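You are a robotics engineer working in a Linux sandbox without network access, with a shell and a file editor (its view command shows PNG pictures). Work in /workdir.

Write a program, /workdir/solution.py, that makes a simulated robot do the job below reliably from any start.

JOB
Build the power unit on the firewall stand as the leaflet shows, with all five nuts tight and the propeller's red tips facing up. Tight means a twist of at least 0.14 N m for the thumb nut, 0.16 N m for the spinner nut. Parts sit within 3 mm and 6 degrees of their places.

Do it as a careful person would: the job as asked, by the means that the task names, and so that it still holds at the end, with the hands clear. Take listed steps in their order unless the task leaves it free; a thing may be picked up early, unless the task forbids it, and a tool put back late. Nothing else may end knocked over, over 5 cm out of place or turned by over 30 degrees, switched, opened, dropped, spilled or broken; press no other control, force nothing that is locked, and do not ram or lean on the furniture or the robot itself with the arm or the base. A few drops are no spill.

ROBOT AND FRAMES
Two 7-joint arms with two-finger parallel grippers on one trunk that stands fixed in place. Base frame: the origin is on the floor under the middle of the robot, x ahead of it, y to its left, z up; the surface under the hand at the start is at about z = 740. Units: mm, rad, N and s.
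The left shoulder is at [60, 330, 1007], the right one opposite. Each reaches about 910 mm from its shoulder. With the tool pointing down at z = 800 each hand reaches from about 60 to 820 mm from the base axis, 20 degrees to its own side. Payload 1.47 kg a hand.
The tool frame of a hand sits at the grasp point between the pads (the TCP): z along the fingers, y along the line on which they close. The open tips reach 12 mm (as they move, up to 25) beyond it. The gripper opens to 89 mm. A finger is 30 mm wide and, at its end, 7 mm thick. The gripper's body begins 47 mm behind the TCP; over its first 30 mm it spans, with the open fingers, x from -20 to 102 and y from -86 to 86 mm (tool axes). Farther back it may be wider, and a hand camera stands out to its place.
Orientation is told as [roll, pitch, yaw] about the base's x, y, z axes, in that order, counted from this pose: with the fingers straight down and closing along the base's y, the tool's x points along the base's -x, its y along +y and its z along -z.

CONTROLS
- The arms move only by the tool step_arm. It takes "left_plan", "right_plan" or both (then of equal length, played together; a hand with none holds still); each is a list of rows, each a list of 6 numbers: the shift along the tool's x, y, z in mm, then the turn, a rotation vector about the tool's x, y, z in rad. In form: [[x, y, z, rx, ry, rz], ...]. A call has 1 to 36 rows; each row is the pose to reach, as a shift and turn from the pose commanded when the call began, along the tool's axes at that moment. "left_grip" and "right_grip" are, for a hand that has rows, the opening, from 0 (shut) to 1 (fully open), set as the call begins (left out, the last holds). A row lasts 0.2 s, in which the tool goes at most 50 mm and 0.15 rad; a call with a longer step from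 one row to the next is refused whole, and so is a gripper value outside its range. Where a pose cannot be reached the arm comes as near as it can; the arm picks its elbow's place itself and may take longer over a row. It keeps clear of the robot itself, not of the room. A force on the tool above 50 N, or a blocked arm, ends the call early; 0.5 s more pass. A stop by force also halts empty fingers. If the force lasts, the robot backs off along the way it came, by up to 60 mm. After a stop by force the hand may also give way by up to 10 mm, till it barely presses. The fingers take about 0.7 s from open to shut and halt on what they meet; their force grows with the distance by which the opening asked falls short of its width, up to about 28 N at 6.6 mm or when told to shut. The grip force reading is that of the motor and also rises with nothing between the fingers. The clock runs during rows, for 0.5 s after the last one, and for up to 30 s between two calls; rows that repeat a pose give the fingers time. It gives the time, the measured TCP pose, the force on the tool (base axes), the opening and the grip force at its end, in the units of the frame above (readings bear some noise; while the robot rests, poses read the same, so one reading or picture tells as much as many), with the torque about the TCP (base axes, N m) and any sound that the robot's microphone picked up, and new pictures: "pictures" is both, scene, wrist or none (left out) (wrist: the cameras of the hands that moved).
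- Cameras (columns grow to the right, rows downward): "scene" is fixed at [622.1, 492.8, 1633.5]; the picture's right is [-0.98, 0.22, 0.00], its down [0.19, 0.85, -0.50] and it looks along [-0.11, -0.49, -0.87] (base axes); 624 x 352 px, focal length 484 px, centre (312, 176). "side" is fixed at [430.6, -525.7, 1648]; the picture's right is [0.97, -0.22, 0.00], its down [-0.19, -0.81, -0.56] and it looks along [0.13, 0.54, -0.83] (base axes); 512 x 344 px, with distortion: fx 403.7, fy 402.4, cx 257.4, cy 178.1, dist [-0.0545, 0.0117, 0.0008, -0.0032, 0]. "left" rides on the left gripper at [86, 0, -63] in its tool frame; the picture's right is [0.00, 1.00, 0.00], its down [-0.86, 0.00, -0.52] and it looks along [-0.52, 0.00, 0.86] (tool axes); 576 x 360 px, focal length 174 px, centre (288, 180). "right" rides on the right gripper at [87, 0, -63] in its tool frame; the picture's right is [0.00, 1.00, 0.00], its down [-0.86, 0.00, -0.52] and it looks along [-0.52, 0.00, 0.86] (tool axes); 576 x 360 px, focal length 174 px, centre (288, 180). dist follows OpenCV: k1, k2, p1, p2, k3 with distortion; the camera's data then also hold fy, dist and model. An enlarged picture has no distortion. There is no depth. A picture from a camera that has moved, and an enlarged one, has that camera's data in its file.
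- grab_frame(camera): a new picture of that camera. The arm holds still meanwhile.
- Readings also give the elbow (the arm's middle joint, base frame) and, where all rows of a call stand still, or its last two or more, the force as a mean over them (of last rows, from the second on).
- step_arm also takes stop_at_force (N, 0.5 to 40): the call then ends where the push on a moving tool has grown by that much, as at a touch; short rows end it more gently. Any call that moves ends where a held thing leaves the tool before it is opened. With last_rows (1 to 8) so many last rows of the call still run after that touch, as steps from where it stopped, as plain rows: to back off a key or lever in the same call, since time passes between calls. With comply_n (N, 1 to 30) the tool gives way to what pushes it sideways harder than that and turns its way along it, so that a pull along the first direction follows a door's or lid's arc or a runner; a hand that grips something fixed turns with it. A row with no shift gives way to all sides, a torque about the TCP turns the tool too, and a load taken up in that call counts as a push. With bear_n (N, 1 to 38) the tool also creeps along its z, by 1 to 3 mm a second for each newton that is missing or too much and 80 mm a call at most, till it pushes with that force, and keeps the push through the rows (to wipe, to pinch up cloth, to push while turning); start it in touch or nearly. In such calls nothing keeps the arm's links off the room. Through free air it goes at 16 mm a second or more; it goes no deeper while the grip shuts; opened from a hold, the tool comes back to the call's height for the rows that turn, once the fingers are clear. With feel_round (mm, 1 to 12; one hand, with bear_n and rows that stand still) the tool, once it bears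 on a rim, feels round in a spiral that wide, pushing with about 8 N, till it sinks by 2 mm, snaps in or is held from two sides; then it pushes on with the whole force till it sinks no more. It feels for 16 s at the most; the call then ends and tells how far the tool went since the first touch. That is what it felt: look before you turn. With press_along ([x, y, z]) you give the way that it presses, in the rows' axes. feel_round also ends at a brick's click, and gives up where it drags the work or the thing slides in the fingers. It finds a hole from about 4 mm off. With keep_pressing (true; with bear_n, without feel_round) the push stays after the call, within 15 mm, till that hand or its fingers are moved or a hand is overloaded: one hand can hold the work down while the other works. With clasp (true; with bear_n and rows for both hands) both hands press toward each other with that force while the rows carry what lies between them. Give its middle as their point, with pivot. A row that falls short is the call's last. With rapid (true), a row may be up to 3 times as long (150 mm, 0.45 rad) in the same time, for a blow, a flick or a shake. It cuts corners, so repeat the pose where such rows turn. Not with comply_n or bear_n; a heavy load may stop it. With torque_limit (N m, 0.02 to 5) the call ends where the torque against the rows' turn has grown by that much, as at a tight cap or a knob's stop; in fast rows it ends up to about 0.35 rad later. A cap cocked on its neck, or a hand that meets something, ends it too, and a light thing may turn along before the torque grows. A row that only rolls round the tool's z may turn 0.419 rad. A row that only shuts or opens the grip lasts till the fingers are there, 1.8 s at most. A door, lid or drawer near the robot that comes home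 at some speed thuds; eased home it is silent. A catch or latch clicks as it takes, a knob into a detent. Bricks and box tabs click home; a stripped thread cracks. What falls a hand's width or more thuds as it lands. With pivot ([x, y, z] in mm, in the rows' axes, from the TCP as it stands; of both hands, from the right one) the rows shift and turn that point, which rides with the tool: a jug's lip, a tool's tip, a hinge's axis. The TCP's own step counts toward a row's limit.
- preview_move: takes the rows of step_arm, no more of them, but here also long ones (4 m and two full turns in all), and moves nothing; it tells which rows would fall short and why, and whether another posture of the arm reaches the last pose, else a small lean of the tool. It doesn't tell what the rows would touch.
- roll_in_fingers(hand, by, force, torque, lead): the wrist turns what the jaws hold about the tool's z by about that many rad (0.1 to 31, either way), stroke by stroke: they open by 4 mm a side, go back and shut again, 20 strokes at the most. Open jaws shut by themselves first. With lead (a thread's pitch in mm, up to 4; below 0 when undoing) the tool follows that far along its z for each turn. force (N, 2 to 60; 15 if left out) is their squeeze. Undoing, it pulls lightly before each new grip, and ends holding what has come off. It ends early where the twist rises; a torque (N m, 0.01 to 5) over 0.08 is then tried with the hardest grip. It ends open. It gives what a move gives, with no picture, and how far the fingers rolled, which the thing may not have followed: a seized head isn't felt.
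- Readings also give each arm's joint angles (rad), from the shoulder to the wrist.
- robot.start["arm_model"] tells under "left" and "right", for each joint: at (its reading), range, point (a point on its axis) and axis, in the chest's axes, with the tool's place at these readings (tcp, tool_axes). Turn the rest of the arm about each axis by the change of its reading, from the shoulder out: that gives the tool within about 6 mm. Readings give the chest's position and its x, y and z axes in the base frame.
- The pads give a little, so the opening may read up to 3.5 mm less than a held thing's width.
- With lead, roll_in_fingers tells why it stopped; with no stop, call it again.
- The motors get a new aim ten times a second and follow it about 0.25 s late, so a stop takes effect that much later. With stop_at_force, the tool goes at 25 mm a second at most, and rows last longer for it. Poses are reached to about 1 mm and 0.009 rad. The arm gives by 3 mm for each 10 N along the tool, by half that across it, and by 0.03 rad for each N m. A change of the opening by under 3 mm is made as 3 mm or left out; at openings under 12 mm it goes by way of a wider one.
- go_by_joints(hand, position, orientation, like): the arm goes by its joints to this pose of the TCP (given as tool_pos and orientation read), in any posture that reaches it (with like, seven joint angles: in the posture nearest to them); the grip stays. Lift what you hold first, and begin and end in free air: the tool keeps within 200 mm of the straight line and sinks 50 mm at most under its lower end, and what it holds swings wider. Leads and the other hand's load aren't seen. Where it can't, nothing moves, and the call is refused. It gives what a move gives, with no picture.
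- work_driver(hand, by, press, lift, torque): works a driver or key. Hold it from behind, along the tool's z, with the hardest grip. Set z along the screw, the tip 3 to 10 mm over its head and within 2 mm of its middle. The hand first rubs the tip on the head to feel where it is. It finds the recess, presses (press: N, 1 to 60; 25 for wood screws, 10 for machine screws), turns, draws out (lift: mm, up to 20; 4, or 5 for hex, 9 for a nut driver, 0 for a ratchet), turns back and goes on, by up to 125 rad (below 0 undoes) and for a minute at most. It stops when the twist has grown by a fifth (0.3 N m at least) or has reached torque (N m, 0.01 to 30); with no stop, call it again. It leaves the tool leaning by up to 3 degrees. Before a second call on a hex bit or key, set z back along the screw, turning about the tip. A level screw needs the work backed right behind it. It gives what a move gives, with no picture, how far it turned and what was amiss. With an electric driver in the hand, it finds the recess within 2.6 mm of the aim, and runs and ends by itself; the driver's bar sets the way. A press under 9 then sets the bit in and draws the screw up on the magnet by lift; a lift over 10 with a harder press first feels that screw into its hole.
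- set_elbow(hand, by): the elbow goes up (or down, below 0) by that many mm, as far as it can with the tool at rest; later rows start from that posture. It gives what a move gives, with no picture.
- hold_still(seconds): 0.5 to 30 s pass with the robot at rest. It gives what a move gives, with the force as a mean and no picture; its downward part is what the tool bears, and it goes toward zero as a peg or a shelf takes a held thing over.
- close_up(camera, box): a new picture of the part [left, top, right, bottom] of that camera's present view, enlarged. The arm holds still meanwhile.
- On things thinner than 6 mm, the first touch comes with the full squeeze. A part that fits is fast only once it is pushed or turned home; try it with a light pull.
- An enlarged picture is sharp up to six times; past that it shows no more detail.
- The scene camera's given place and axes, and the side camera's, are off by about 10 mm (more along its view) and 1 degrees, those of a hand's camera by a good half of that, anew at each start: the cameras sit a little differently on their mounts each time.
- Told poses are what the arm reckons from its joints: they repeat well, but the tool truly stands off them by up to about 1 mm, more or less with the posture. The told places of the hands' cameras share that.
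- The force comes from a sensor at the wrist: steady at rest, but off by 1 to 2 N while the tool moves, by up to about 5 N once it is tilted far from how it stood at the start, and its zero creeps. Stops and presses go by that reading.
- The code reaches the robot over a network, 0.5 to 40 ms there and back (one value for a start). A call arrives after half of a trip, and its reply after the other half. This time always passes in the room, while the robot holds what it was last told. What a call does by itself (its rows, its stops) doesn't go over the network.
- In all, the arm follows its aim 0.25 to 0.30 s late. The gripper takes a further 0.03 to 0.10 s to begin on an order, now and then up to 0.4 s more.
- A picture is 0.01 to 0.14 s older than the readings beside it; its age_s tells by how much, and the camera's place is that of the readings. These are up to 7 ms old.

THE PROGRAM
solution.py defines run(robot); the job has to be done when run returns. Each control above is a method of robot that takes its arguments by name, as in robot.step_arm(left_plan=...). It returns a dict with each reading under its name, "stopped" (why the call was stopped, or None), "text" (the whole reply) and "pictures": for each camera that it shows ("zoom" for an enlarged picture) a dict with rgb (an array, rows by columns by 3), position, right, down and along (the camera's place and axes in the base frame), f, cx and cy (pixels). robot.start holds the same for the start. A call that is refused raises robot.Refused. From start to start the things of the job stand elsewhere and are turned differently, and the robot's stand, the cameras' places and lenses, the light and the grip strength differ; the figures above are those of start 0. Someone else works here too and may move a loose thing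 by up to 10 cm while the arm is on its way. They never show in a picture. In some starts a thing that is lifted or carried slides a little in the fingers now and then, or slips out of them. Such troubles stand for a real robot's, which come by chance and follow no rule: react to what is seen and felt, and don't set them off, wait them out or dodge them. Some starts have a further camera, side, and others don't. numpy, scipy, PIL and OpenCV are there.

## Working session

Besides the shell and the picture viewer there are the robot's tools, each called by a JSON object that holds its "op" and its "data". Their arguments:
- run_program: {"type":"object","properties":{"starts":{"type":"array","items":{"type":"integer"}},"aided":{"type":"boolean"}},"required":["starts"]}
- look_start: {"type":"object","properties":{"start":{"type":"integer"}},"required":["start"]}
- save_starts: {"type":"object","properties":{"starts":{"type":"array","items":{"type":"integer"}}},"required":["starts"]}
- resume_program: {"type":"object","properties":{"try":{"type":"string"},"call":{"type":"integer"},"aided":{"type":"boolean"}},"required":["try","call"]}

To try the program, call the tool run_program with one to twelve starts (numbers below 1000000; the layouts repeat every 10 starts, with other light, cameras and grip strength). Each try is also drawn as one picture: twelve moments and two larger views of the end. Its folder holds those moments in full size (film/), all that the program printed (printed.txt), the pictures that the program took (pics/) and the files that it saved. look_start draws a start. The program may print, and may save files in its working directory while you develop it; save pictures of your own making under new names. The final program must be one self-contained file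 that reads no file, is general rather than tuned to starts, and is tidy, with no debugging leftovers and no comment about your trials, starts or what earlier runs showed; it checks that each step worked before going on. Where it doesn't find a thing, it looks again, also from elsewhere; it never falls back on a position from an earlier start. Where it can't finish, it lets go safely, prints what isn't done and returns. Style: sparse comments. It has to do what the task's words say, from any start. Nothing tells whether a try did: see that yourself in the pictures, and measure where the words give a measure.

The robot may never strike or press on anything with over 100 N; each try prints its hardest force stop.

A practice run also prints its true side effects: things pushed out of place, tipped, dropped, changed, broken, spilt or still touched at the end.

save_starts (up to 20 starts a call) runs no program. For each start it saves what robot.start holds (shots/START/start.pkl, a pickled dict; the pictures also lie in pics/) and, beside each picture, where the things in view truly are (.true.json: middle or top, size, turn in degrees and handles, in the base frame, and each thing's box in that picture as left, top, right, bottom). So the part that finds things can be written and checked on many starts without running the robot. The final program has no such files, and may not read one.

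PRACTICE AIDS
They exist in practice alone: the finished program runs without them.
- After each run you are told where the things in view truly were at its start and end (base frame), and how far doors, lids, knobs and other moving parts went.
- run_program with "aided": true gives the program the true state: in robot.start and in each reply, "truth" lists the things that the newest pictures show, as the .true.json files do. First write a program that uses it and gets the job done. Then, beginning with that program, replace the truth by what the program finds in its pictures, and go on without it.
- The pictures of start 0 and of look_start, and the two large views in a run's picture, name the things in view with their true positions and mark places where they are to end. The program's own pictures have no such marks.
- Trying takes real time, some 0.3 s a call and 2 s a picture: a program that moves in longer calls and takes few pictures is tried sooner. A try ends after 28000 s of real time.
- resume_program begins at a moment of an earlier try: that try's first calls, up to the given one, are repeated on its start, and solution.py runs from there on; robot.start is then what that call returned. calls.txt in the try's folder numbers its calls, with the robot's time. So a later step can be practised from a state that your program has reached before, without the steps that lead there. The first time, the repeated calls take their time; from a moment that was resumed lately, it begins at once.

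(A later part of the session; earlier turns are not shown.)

View /tmp/m.png

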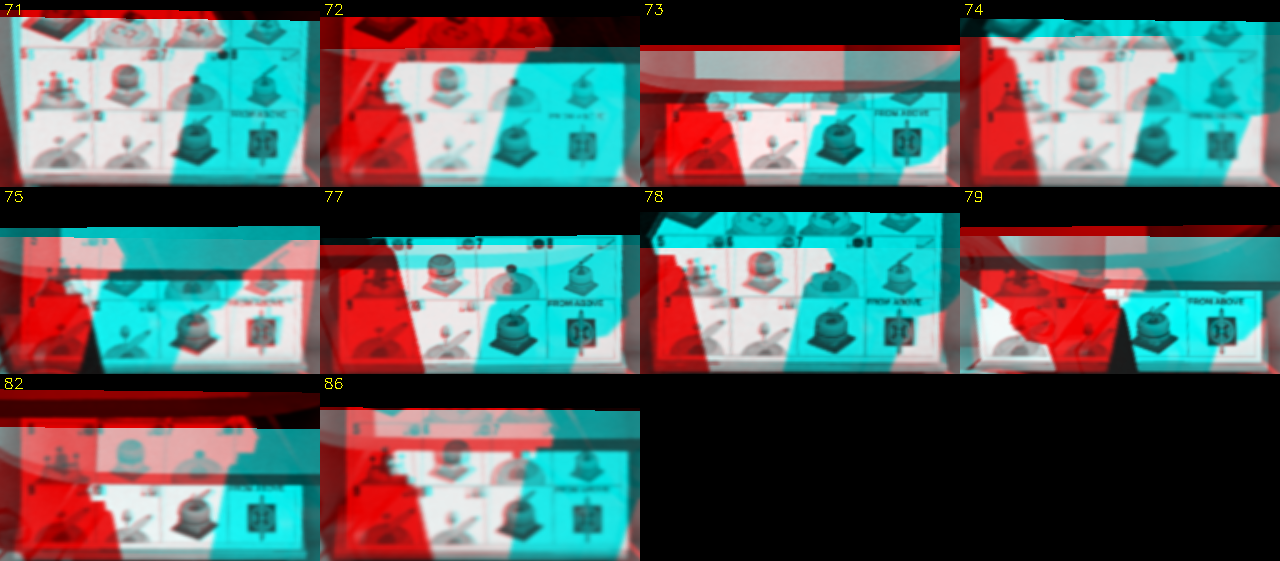

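```bash
cd /workdir/dev; ls; wc -l p*.py; cat p1_core.py
```

```text
bak011
bak012
bak016
base0.py
build.py
data.py
dbg.py
ed.py
fake.py
fit0.py
mkres.py
off.py
old6.txt
old7.txt
p1_core.py
p2_hand.py
p3_stand.py
p4_world.py
p5_see.py
p6_cell.py
p7_grip.py
p8_job.py
pano.py
shown.py
state.pkl
t_blade.py
t_br.py
t_cal.py
t_cam.py
t_dead.py
t_dead2.py
t_easel.py
t_fake.py
t_find.py
t_fk.py
t_force.py
t_held.py
t_ik.py
t_int.py
t_rand.py
t_reach.py
t_s2.py
t_s3.py
t_shape.py
t_slip.py
t_sp.py
t_stats.py
t_stroke.py
t_sum.py
t_tq.py
t_txt.py
t_up.py
t_up2.py
t_up3.py
t_up4.py
tf.sh
x1.py
x2.py
x3.py
x4.py
x_probe.py
x_res.py
  274 p1_core.py
  155 p2_hand.py
   63 p3_stand.py
   86 p4_world.py
  250 p5_see.py
  265 p6_cell.py
  303 p7_grip.py
  337 p8_job.py
    5 pano.py
 1738 total
"""Builds the power unit on the firewall stand. Lengths in mm, angles in rad, base frame."""
import contextlib
import itertools

import cv2
import numpy as np
from scipy.spatial.transform import Rotation

TABLE = 740.0
UP = np.array([0.0, 0.0, 1.0])
STRAIGHT_DOWN = np.diag([-1.0, 1.0, -1.0])

# Heights on the stand.
PLATE_Z, LIP_Z, WALL_Z, STUD_Z, MOTOR_Z, NUT_Z = 752.0, 788.0, 796.0, 836.0, 821.0, 824.0
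DRIVER_Z, COWL_TOP_Z, PROP_Z, WASHER_Z, SPINNER_Z, SHAFT_Z = 874.0, 876.0, 884.0, 896.0, 900.0, 914.0
STUD_CIRCLE = 60.0


class Failed(Exception):
    """A step did not work out."""


# ---------------------------------------------------------------- geometry

def rot(vector):
    return Rotation.from_rotvec(vector).as_matrix()


def rotvec(matrix):
    return Rotation.from_matrix(matrix).as_rotvec()


def rot_z(angle):
    c, s = np.cos(angle), np.sin(angle)
    return np.array([[c, -s, 0.0], [s, c, 0.0], [0.0, 0.0, 1.0]])


def rot_y(angle):
    c, s = np.cos(angle), np.sin(angle)
    return np.array([[c, 0.0, s], [0.0, 1.0, 0.0], [-s, 0.0, c]])


def tool_axes(yaw, lean):
    """Fingers down, closing line level; a positive lean raises the camera's side."""
    return rot_z(yaw) @ rot_y(lean) @ STRAIGHT_DOWN


def wrap(angle, period=2 * np.pi):
    return (angle + period / 2) % period - period / 2


def heading(angle):
    return np.array([np.cos(angle), np.sin(angle), 0.0])


def bearing(vector):
    return np.arctan2(vector[1], vector[0])


def unit(vector):
    return vector / np.linalg.norm(vector, axis=-1, keepdims=True)


def at_height(point, z):
    return np.array([point[0], point[1], z], float)


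def apart(a, b):
    return np.hypot(a[0] - b[0], a[1] - b[1])


def lifted(pose, by):
    return pose + np.r_[by, 0, 0]


def square_grid(half, step):
    ticks = np.arange(-half, half + step / 2, step)
    return np.stack(np.broadcast_arrays(ticks[:, None], ticks, 0.0), axis=-1)


def level_grid(half, step):
    return square_grid(half, step).reshape(-1, 3)


# ---------------------------------------------------------------- pictures and edge fitting

MAT = np.array([85.0, 100.0, 86.0])
PAINTS = {  # tints, less that of the mat
    "mat": (0.0, 0.0), "grey": (0.15, 0.1), "slate": (0.04, 0.22), "blue": (-0.05, 0.45), "red": (1.2, 0.0),
    "pale": (0.27, -0.15), "brown": (0.48, -0.24), "blade": (0.36, -0.36), "brass": (0.36, -0.75),
    "yellow": (0.4, -1.6)}
METALS = {"steel": ["grey"], "chrome": ["grey", "pale"]}


def tint(colours):
    """Log ratios of red and of blue to green."""
    logs = np.log(colours + 6.0)
    return logs[..., ::2] - logs[..., 1:2]


class View:
    """A picture, with gains that give the mat its usual colour, and its camera.

    mount is the camera's shift and turn from where it is told to be.
    """

    def __init__(self, picture, mount, gains=None):
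        self.rgb = np.asarray(picture["rgb"])
        self.image = cv2.GaussianBlur(self.rgb.astype(np.float32), (0, 0), 0.8)
        self.size = np.array(self.rgb.shape[1::-1])
        self.f = picture["f"]
        self.centre = np.array([picture["cx"], picture["cy"]]) - 0.5
        self.told_eye = np.array(picture["position"], float)
        axes = np.column_stack([picture[k] for k in ("right", "down", "along")])
        self.told_axes = Rotation.from_matrix(axes).as_matrix()
        self.remount(mount)
        self.gains = MAT / self.mat_colour() if gains is None else gains
        self.image *= self.gains
        self.labels, self.masks = None, {}

    def mat_colour(self):
        points = level_grid(300, 4) + [560, 0, TABLE]
        colours = self.colours(points[self.inside(self.project(points))])
        colours = colours[colours[:, 1] > 0.45 * np.median(colours[:, 1])]
        tints = tint(colours)
        rough = np.median(tints[tints[:, 0] < np.percentile(tints[:, 0], 25)], axis=0)
        return np.median(colours[np.linalg.norm(tints - rough, axis=1) < 0.08], axis=0)

    def paint(self, name):
        """Where the picture has one of the PAINTS or the light shade of one of the METALS."""
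        if self.labels is None:
            tints, paints = tint(self.image) - tint(MAT), np.array(list(PAINTS.values()))
            self.labels = np.argmax(tints @ paints.T - np.sum(paints ** 2, axis=1) / 2, axis=2)
        if name not in self.masks:
            mask = np.isin(self.labels, [list(PAINTS).index(paint) for paint in METALS.get(name, [name])])
            if name in METALS:
                mask &= self.image[..., 1] > 42
            if name in ("steel", "chrome", "brass", "pale"):
                mask |= self.image[..., 1] > 238 * self.gains[1]  # glare
            self.masks[name] = mask.astype(np.float32)
        return self.masks[name]

    def remount(self, mount):
        self.eye = self.told_eye + self.told_axes @ mount[:3]
        self.axes = self.told_axes @ rot(mount[3:6])

    def project(self, points):
        q = (np.asarray(points, float) - self.eye) @ self.axes
        return self.centre + self.f * q[..., :2] / np.maximum(q[..., 2:], 1.0)

    def on_level(self, pixels, z):
        pixels = (np.asarray(pixels, float) - self.centre) / self.f
        ray = np.concatenate([pixels, np.ones_like(pixels[..., :1])], -1) @ self.axes.T
        return self.eye + ray * (z - self.eye[2]) / ray[..., 2:]

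    def scale(self, point):
        return self.f / max((point - self.eye) @ self.axes[:, 2], 1.0)

    def inside(self, pixels, margin=4):
        return np.all((pixels > margin) & (pixels < self.size - 1 - margin), axis=-1)

    def sample(self, pixels, paint=None):
        """The colours at pixels, or how much of a paint is there."""
        image = self.image if paint is None else self.paint(paint)
        grid = np.asarray(pixels, np.float32)
        flat = grid.reshape(1, -1, 2) if grid.ndim < 3 else grid
        values = cv2.remap(image, flat[..., 0], flat[..., 1], cv2.INTER_LINEAR, borderMode=cv2.BORDER_REPLICATE)
        return values.reshape(grid.shape[:-1] + image.shape[2:])

    def colours(self, points):
        return self.sample(self.project(points))

    def blobs(self, paint, radius, centre, half):
        """The points of the level through centre where a paint makes a blob of about that radius, best first."""
        step = radius / 6
        points = square_grid(half, step) + centre
        pixels = self.project(points)
        mask = self.sample(pixels, paint) * self.inside(pixels, 1)
        score = spread_over(mask, disc(6)) - 0.7 * spread_over(mask, disc(11) - disc(8))
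        peak = (score > 0.25) & (score == cv2.dilate(score, np.ones((13, 13))))
        return points[peak][np.argsort(-score[peak])]


def disc(radius):
    ticks = np.arange(-12, 13)
    return np.clip(radius + 0.5 - np.hypot(ticks[:, None], ticks), 0, 1).astype(np.float32)


def spread_over(image, kernel):
    return cv2.filter2D(image.astype(np.float32), -1, kernel / kernel.sum(), borderType=cv2.BORDER_CONSTANT)


def arc(centre, radius, count, middle=0.0, half=np.pi):
    """Outline samples as rows of point and tangent; the inside lies left of the tangent."""
    a = middle + half * (2 * (np.arange(count) + 0.5) / count - 1)
    c, s = np.cos(a), np.sin(a)
    return np.column_stack([centre + radius * np.column_stack([c, s, 0 * a]), -s, c, 0 * a])


def line(start, end, count):
    start, end = np.asarray(start, float), np.asarray(end, float)
    t = (np.arange(count)[:, None] + 0.5) / count
    return np.hstack([start + t * (end - start), np.tile(unit(end - start), (count, 1))])


def flipped(outline):
    return outline * [1, 1, 1, -1, -1, -1]


def placed(outline, origin, axes):
    return np.hstack([outline[:, :3] @ axes.T + origin, outline[:, 3:] @ axes.T])


def outline_pixels(view, outline):
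    """Where an outline lies in a picture: pixels, tangents and outward normals."""
    pixels = view.project(outline[:, :3])
    along = view.project(outline[:, :3] + 0.1 * outline[:, 3:]) - pixels
    along /= np.linalg.norm(along, axis=1, keepdims=True) + 1e-9
    return pixels, along, np.column_stack([-along[:, 1], along[:, 0]])


def find_edges(view, outline, reach, contrast=None):
    """The edge next to each sample. contrast: colour weights that grow from outside to inside."""
    pixels, along, normal = outline_pixels(view, outline)
    steps = np.arange(-reach - 1, reach + 1.01, 0.5)
    grid = pixels[:, None] + normal[:, None] * steps[:, None]
    profile = sum(view.sample(grid + k * along[:, None]) for k in (-1.5, 0.0, 1.5)) / 3
    slope = profile[:, :-2] - profile[:, 2:]
    slope = np.linalg.norm(slope, axis=2) if contrast is None else np.maximum(slope @ contrast, 0)
    middle, steps = slope[:, 1:-1], steps[2:-2]
    peak = (middle >= slope[:, 2:]) & (middle > slope[:, :-2])
    best = np.argmax(peak * np.sqrt(middle) * np.exp(-0.5 * (steps / reach) ** 2), axis=1)
    rows = np.arange(len(pixels))
    a, b, c = (slope[rows, best + k] for k in range(3))
    offset = steps[best] + 0.5 * np.clip(0.5 * (a - c) / (a - 2 * b + c - 1e-9), -1, 1)
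    good = peak[rows, best] & (b > 2.5) & view.inside(pixels)
    return pixels + normal * offset[:, None], normal, good * np.minimum(b / 8, 1.0)


def fit_outline(views, model, start, spread, reaches, contrast=None, tolerance=0.9):
    """Fits model(parameters, view) to the pictures' edges; spread is how far each parameter may be off.

    Gives the parameters and the share of the samples in view that lie on an edge.
    """
    start, spread = np.array(start, float), np.array(spread, float)
    x = np.zeros(len(start))
    for reach in reaches:
        edges = [find_edges(v, model(start + x * spread, v), reach, contrast) for v in views]
        found, normal, trust = (np.concatenate(part) for part in zip(*edges))

        def misfit(x):
            pixels = [v.project(model(start + x * spread, v)[:, :3]) for v in views]
            return np.sum((np.concatenate(pixels) - found) * normal, axis=1)

        miss = misfit(x)
        slopes = np.column_stack([(misfit(x + 0.01 * e) - miss) / 0.01 for e in np.eye(len(x))])
        step = np.zeros(len(x))
        for width in reach * np.array([1.0, 0.6, 0.4, 0.25, 0.25, 0.25]):
            weight = trust / (1 + ((miss + slopes @ step) / width) ** 2) ** 2
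            weighted = slopes.T * weight
            step = np.linalg.solve(weighted @ slopes + np.eye(len(x)), -weighted @ miss - x)
        x = x + step
    on_edge = (np.abs(misfit(x)) < tolerance) & (trust > 0)
    in_view = sum(v.inside(v.project(model(start + x * spread, v)[:, :3])).sum() for v in views)
    return start + x * spread, on_edge.sum() / max(in_view, 1)


def edge_scores(view, outline, shifts, gap, contrast=None):
    """How well an outline lies on edges at each of the shifts."""
    _, _, normal = outline_pixels(view, outline)
    pixels = view.project(outline[None, :, :3] + shifts[:, None])
    step = view.sample(pixels - gap * normal) - view.sample(pixels + gap * normal)
    step = np.linalg.norm(step, axis=2) if contrast is None else np.maximum(step @ contrast, 0)
    return np.mean(step / (step + 15.0) * view.inside(pixels, 1), axis=1)
```

```bash
cd /workdir/dev; cat p2_hand.py p3_stand.py p4_world.py
```

```text
# ---------------------------------------------------------------- the hands

FULL_OPEN = 89.0


def tip_depth(opening):
    """How far the fingertips stand out beyond the TCP."""
    return np.sqrt(55.0 ** 2 - (opening / 2 - 9.0) ** 2) - 30.0


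class Arm:
    """The kinematics of one arm."""

    def __init__(self, start, name):
        model, chest = start["arm_model"][name], np.array(start["chest position"])
        self.side = 1 if name == "left" else -1
        self.home, self.limits = np.array(model["at"]), np.array(model["range"]).T
        self.pivots, self.ways = np.array(model["point"]) + chest, unit(np.array(model["axis"]))
        self.tool = np.array(model["tcp"]) + chest, np.array(model["tool_axes"]).T
        self.shoulder = self.pivots[0]
        self.parking = self.shoulder + [330, 60 * self.side, 20]

    def frames(self, joints):
        """The TCP, the tool's axes, and a point on each joint's axis with its direction."""
        axes, origin, pivots, ways = np.eye(3), np.zeros(3), [], []
        for pivot, way, turn in zip(self.pivots, self.ways, rot(self.ways * (joints - self.home)[:, None])):
            pivots.append(axes @ pivot + origin)
            ways.append(axes @ way)
            axes = axes @ turn
            origin = pivots[-1] - axes @ pivot
        return axes @ self.tool[0] + origin, axes @ self.tool[1], np.array(pivots), np.array(ways)

    def outward(self, point):
        """The yaw at which the camera is on the far side of point and the wrist's roll is centred."""
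        return bearing(point - self.shoulder) + self.side * np.pi

    def solve(self, pose, joints=None):
        """The joints for a pose, nearest to those given or else with the elbow up; None if out of reach."""
        goal, free = tool_axes(*pose[3:]), np.ones(7)
        if np.linalg.norm(pose[:3] - 246.7 * goal[:, 2] - self.shoulder) > 722:
            return None
        if joints is None:
            free[2] = 0.0
            turn = wrap(pose[3] - self.outward(pose[:3]))
            joints = np.array([-self.side * bearing(pose[:3] - self.shoulder), 0.1, 0, 1.7, 0, 1.2, self.side * turn])
        for _ in range(20):
            tcp, axes, pivots, ways = self.frames(joints)
            error = np.r_[(pose[:3] - tcp) / 300, rotvec(goal @ axes.T)]
            if np.abs(error).max() < 1e-3:
                return joints
            slopes = np.vstack([np.cross(ways, tcp - pivots).T / 300, ways.T]) * free
            step = slopes.T @ np.linalg.solve(slopes @ slopes.T + 1e-4 * np.eye(6), error)
            joints = np.clip(joints + step * min(1.0, 0.35 / np.abs(step).max()), *self.limits)
        return None

    def slack(self, joints, wrist):
        """How far the arm is from being stretched, straight at the wrist or at a joint's end, roughly in mm."""
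        ends = min((joints - self.limits[0]).min(), (self.limits[1] - joints).min(), joints[5] - 0.08)
        return min(646.0 - np.linalg.norm(wrist - self.shoulder), 150 * (ends - 0.05))


class Hand(Arm):
    """An arm with its gripper and camera. A pose is x, y, z, yaw and lean."""

    def __init__(self, robot, name):
        super().__init__(robot.start, name)
        self.robot, self.name = robot, name
        self.mount, self.stand = np.zeros(6), None
        self.read(robot.start)
        self.lens = View(robot.start["pictures"][name], self.mount)
        self.lens_place = self.axes.T @ (self.lens.told_eye - self.tcp)
        self.lens_axes = self.axes.T @ self.lens.told_axes

    def read(self, reply):
        self.reply, self.stopped = reply, reply["stopped"]
        self.tcp = np.array(self.reading("tool_pos"), float)
        self.axes = Rotation.from_euler("xyz", self.reading("orientation")).as_matrix() @ STRAIGHT_DOWN
        lean = np.arctan2(self.axes[2, 0], -self.axes[2, 2])
        self.pose = np.r_[self.tcp, bearing(self.axes[:, 1]) - np.pi / 2, lean]
        self.aim = self.tcp, self.axes
        self.joints = np.array(self.reading("joint angles"))
        self.opening = self.reading("opening")
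        self.force = np.array(self.reading("force"), float)

    def reading(self, what):
        return self.reply[f"{self.name}_{what}"]

    def play(self, poses, opening=None, loaded=False, **options):
        """Rows count from the measured pose, which evens out the arm's errors, but under load from its last aim."""
        tcp, axes = self.aim if loaded else (self.tcp, self.axes)
        options[self.name + "_plan"] = [
            np.r_[axes.T @ (pose[:3] - tcp), rotvec(axes.T @ tool_axes(*pose[3:]))].tolist() for pose in poses]
        if opening is not None:
            options[self.name + "_grip"] = float(np.clip(opening / FULL_OPEN, 0, 1))
        self.read(self.robot.step_arm(**options))
        if not self.stopped:
            self.aim = poses[-1][:3], tool_axes(*poses[-1][3:])

    def move(self, goal, opening=None, pace=42.0, **options):
        """Goes along a straight line, pace mm a row, with yaw and lean changing evenly."""
        way = goal - self.pose
        way[3] = wrap(way[3])
        count = int(np.ceil(max(np.linalg.norm(way[:3]) / pace, np.linalg.norm(way[3:]) / 0.135, 1)))
        poses = [self.pose + way * (i + 1) / count for i in range(count)]
        for first in range(0, count, 35):
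            rows = poses[first:first + 35]
            self.play(rows + rows[-1:], opening, **options)
            if self.stopped:
                break

    def shift(self, by, opening=None, **options):
        self.move(self.pose + np.r_[by, 0, 0], opening, **options)

    def grip(self, opening):
        aim = self.aim
        self.play([self.pose], opening)
        self.aim = aim

    def swing(self, joints, splits=2):
        """Goes by the joints; in halves where the whole way is refused."""
        tcp, axes, _, _ = self.frames(joints)
        angles = Rotation.from_matrix(axes @ STRAIGHT_DOWN).as_euler("xyz")
        try:
            self.read(self.robot.go_by_joints(hand=self.name, position=tcp.tolist(), orientation=angles.tolist(),
                                              like=joints.tolist()))
        except self.robot.Refused:
            say("refused", self.joints, joints)  #DBG
            if not splits:
                raise
            self.swing((self.joints + joints) / 2, splits - 1)
            if not self.stopped:
                self.swing(joints, splits - 1)

    def look(self, point=None, width=None):
        """A picture from the hand's camera, enlarged so that its height spans width around point."""
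        if point is None:
            return View(self.robot.grab_frame(camera=self.name)["pictures"][self.name], self.mount, self.lens.gains)
        lens = self.lens
        lens.told_eye = self.tcp + self.axes @ self.lens_place
        lens.told_axes = self.axes @ self.lens_axes
        lens.remount(self.mount)
        half = lens.size / 2 / np.clip(lens.size[1] / (width * lens.scale(point)), 1.02, 6.0)
        middle = np.clip(lens.project(point), half, lens.size - half)
        box = [float(x) for x in np.r_[middle - half, middle + half]]
        return View(self.robot.close_up(camera=self.name, box=box)["pictures"]["zoom"], self.mount, self.lens.gains)

    def panorama(self):
        """The view ahead of the fingers, put together from four enlarged pictures."""
        width, height = self.lens.size / 3
        tiles = [[self.robot.close_up(camera=self.name, box=[x * width, y * height, (x + 1) * width, (y + 1) * height])
                  ["pictures"]["zoom"] for x in (0.5, 1.5)] for y in (0, 1)]
        rgb = np.vstack([np.hstack([tile["rgb"] for tile in row]) for row in tiles])
        return View(dict(tiles[0][0], rgb=rgb), self.mount, self.lens.gains)


# ---------------------------------------------------------------- seeing the stand

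BRIGHTER = np.array([0.7, 0.7, 0.1])


def stand_outline(pose, view, bare=True):
    """The firewall's two rims and, while it is bare, its brackets. pose: x, y, lift, yaw."""
    axes = rot_z(pose[3])
    eye = (view.eye - pose[:3]) @ axes
    lip = arc(LIP_Z * UP, 81.0, 120)
    lip[:, 2] -= 6.0 * (lip[:, :2] @ eye[:2] > 81.0 ** 2)
    parts = [lip, arc(WALL_Z * UP, 72.0, 90)]
    corners = np.array([[17.5, 12], [17.5, 31.5], [-17.5, 31.5], [-17.5, 12], [-14.5, 12],
                        [-14.5, 28.5], [14.5, 28.5], [14.5, 12], [17.5, 12]])
    for sign in (1, -1) * bare:
        for a, b in zip(sign * corners[:-1], sign * corners[1:]):
            facing = (b[1] - a[1]) * (eye[0] - a[0]) > (b[0] - a[0]) * (eye[1] - a[1])
            z = WALL_Z + (0.0 if facing else 5.0)
            parts.append(flipped(line([*a, z], [*b, z], int(apart(a, b) / 2))))
    return placed(np.vstack(parts), pose[:3], axes)


def spot_stand(view, near, within):
    """The pose of the bare stand, from the pale disc and the brackets on it, or None."""
    lifts = np.outer(np.linspace(-1, 1, 11), [0, 0, 15, 0])
    turns = np.outer(np.linspace(-1, 1, 31), [0, 0, 0, 0.8])
    for centre in view.blobs("pale", 78, at_height(near, LIP_Z + 3), within + 130)[:2]:
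        pose, scale = np.r_[centre[:2], 0, 0], view.scale(centre)
        for half, step, changes in ((24, 2.4, lifts), (4, 1.0, turns), (4, 1.0, lifts / 3)):
            shifts = level_grid(half, step)
            scores = np.array([edge_scores(view, stand_outline(pose + change, view), shifts, max(1.5, step * scale),
                                           BRIGHTER) for change in changes])
            change, shift = np.unravel_index(np.argmax(scores), scores.shape)
            pose = pose + changes[change] + np.r_[shifts[shift], 0]
        pose, share = fit_outline([view], stand_outline, pose, [5, 5, 8, 0.05], (3, 3, 2.5, 2, 2), BRIGHTER)
        if share > 0.5:
            return pose
    return None


def calibrate(views, poses):
    """The camera's mount and the stand's pose that explain several pictures at once."""
    outlines = [stand_outline(pose, view) for view, pose in zip(views, poses)]
    pixels = [view.project(outline[::9, :3]) for view, outline in zip(views, outlines)]
    spread = np.array([6, 6, 6, 0.012, 0.012, 0.012, 30, 30, 0.2, 0.1])

    def model(x, view):
        view.remount(x[:6])
        return stand_outline(x[6:], view)

    def misfit(x):
        return np.concatenate([(v.project(model(x, v)[::9, :3]) - p).ravel() for v, p in zip(views, pixels)])

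    x = np.r_[np.zeros(6), np.median(poses, axis=0) * [1, 1, 0, 1]]
    for _ in range(3):
        miss = misfit(x)
        slopes = np.column_stack([(misfit(x + 0.01 * spread * e) - miss) / 0.01 for e in np.eye(10)])
        x = x - spread * np.linalg.solve(slopes.T @ slopes + 25 * np.eye(10), slopes.T @ miss)
    x[8] = 0.0
    x, share = fit_outline(views, model, x, spread * np.r_[np.ones(8), 0.01, 1], (4, 3, 2, 2), BRIGHTER)
    return x[:6], x[6:], share


# ---------------------------------------------------------------- keeping clear

class Solid:
    """An upright cylinder or tube (one size) or box (two half sizes) from z = low to high."""

    def __init__(self, centre, size, low, high, yaw=0.0, bore=-np.inf):
        self.centre, self.size, self.yaw = np.array(centre[:2], float), np.atleast_1d(size), yaw
        self.low, self.high, self.bore = low, high, bore
        self.radius = np.linalg.norm(self.size)

    def distance(self, points):
        flat = points[:, :2] - self.centre
        if len(self.size) == 1:
            out = np.hypot(flat[:, 0], flat[:, 1])
            side = np.maximum(out - self.radius, self.bore - out)
        else:
            over = np.abs(flat @ rot_z(self.yaw)[:2, :2]) - self.size
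            side = np.hypot(*np.maximum(over, 0).T) + np.minimum(over.max(axis=1), 0)
        level = np.maximum(self.low - points[:, 2], points[:, 2] - self.high)
        return np.hypot(np.maximum(side, 0), np.maximum(level, 0)) + np.minimum(np.maximum(side, level), 0)

    def points(self):
        if len(self.size) == 1:
            flat = arc(np.zeros(3), self.radius, int(self.radius / 2) + 6)[:, :3]
        else:
            flat = shell([0, 0, 0], [0, 0, 0.1], self.size, self.size, 12) @ rot_z(self.yaw).T
        return np.vstack([flat + [*self.centre, z] for z in (self.low, (self.low + self.high) / 2, self.high)])


def shell(start, end, near, far, step):
    """Points on a tapering bar from start to end; near and far are its half sizes at the two ends."""
    start, end = np.array(start, float), np.array(end, float)
    way = unit(end - start)
    first = unit(np.cross([0, 1, 0], way)) if abs(way[0]) > 0.1 else np.array([1.0, 0, 0])
    second = np.cross(way, first)
    count = int(np.linalg.norm(end - start) / step) + 2
    points = []
    for i, t in enumerate(np.linspace(0, 1, count)):
        a, b = (1 - t) * np.array(near) + t * np.array(far)
        u, v = np.meshgrid(np.linspace(-a, a, int(2 * a / step) + 2), np.linspace(-b, b, int(2 * b / step) + 2))
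        keep = (np.abs(u) == a) | (np.abs(v) == b) | (i in (0, count - 1))
        points.append(start + t * (end - start) + u[keep, None] * first + v[keep, None] * second)
    return np.vstack(points)


HAND_BODY = np.vstack([
    shell([0, 0, -47], [0, 0, -85], (21, 50), (27, 50), 7),
    shell([0, 0, -85], [0, 0, -115], (27, 50), (30, 48), 8),
    shell([0, 0, -115], [0, 0, -185], (30, 48), (37, 42), 16),
    shell([0, 0, -185], [0, 0, -290], (42, 42), (48, 48), 24),
    shell([-44, 0, -78], [-44, 0, -120], (12, 17), (12, 17), 8),
    shell([86, 0, -60], [99, 0, -86], (20, 20), (20, 20), 8),
    shell([86, 0, -84], [37, 0, -125], (7, 7), (7, 7), 14)])
FINGER_SHAPES = {}


def hand_shape(opening):
    """Points on the hand in its tool frame."""
    opening = 2 * int(round(opening / 2))
    if opening not in FINGER_SHAPES:
        y, tip = opening / 2, tip_depth(opening)
        elbow = [0, 44 + 0.38 * opening, -40 - 0.0033 * opening ** 2]
        finger = np.vstack([
            shell([0, y + 3.7, tip], [0, y + 3.7, tip - 40], (15.3, 3.7), (15.3, 3.7), 4),
            shell([0, y + 10.5, tip - 7], [0, y + 10.5, tip - 48], (12, 3.5), (14, 3.5), 5),
            shell([0, y + 7, tip - 48], [0, 20, -50], (14, 7), (14, 7), 7),
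            shell([0, y + 9, tip - 46], elbow, (7, 7), (7, 8), 5),
            shell(elbow, [0, 40, -85], (7, 8), (7, 8), 6)])
        FINGER_SHAPES[opening] = np.vstack([finger, finger * [1, -1, 1], HAND_BODY])
    return FINGER_SHAPES[opening]


def clearance(points, solids, easel):
    """The least distance of points from the solids and the easel, up to 30 mm."""
    local = (points - easel[:3]) @ rot_z(easel[3])
    ahead = 135 - local[:, 0] + np.maximum(local[:, 2] - 812, 0) * 0.43
    board = np.max([0.92 * ahead, np.abs(local[:, 1]) - 222, 798 - local[:, 2]], axis=0)
    least = min(30.0, board.min())
    low, high = points.min(axis=0), points.max(axis=0)
    for solid in solids:
        margin = solid.radius + least
        if solid.high + least > low[2] and np.all((solid.centre > low[:2] - margin) & (solid.centre < high[:2] + margin)):
            least = min(least, solid.distance(points[points[:, 2] < solid.high + least]).min())
    return least
```

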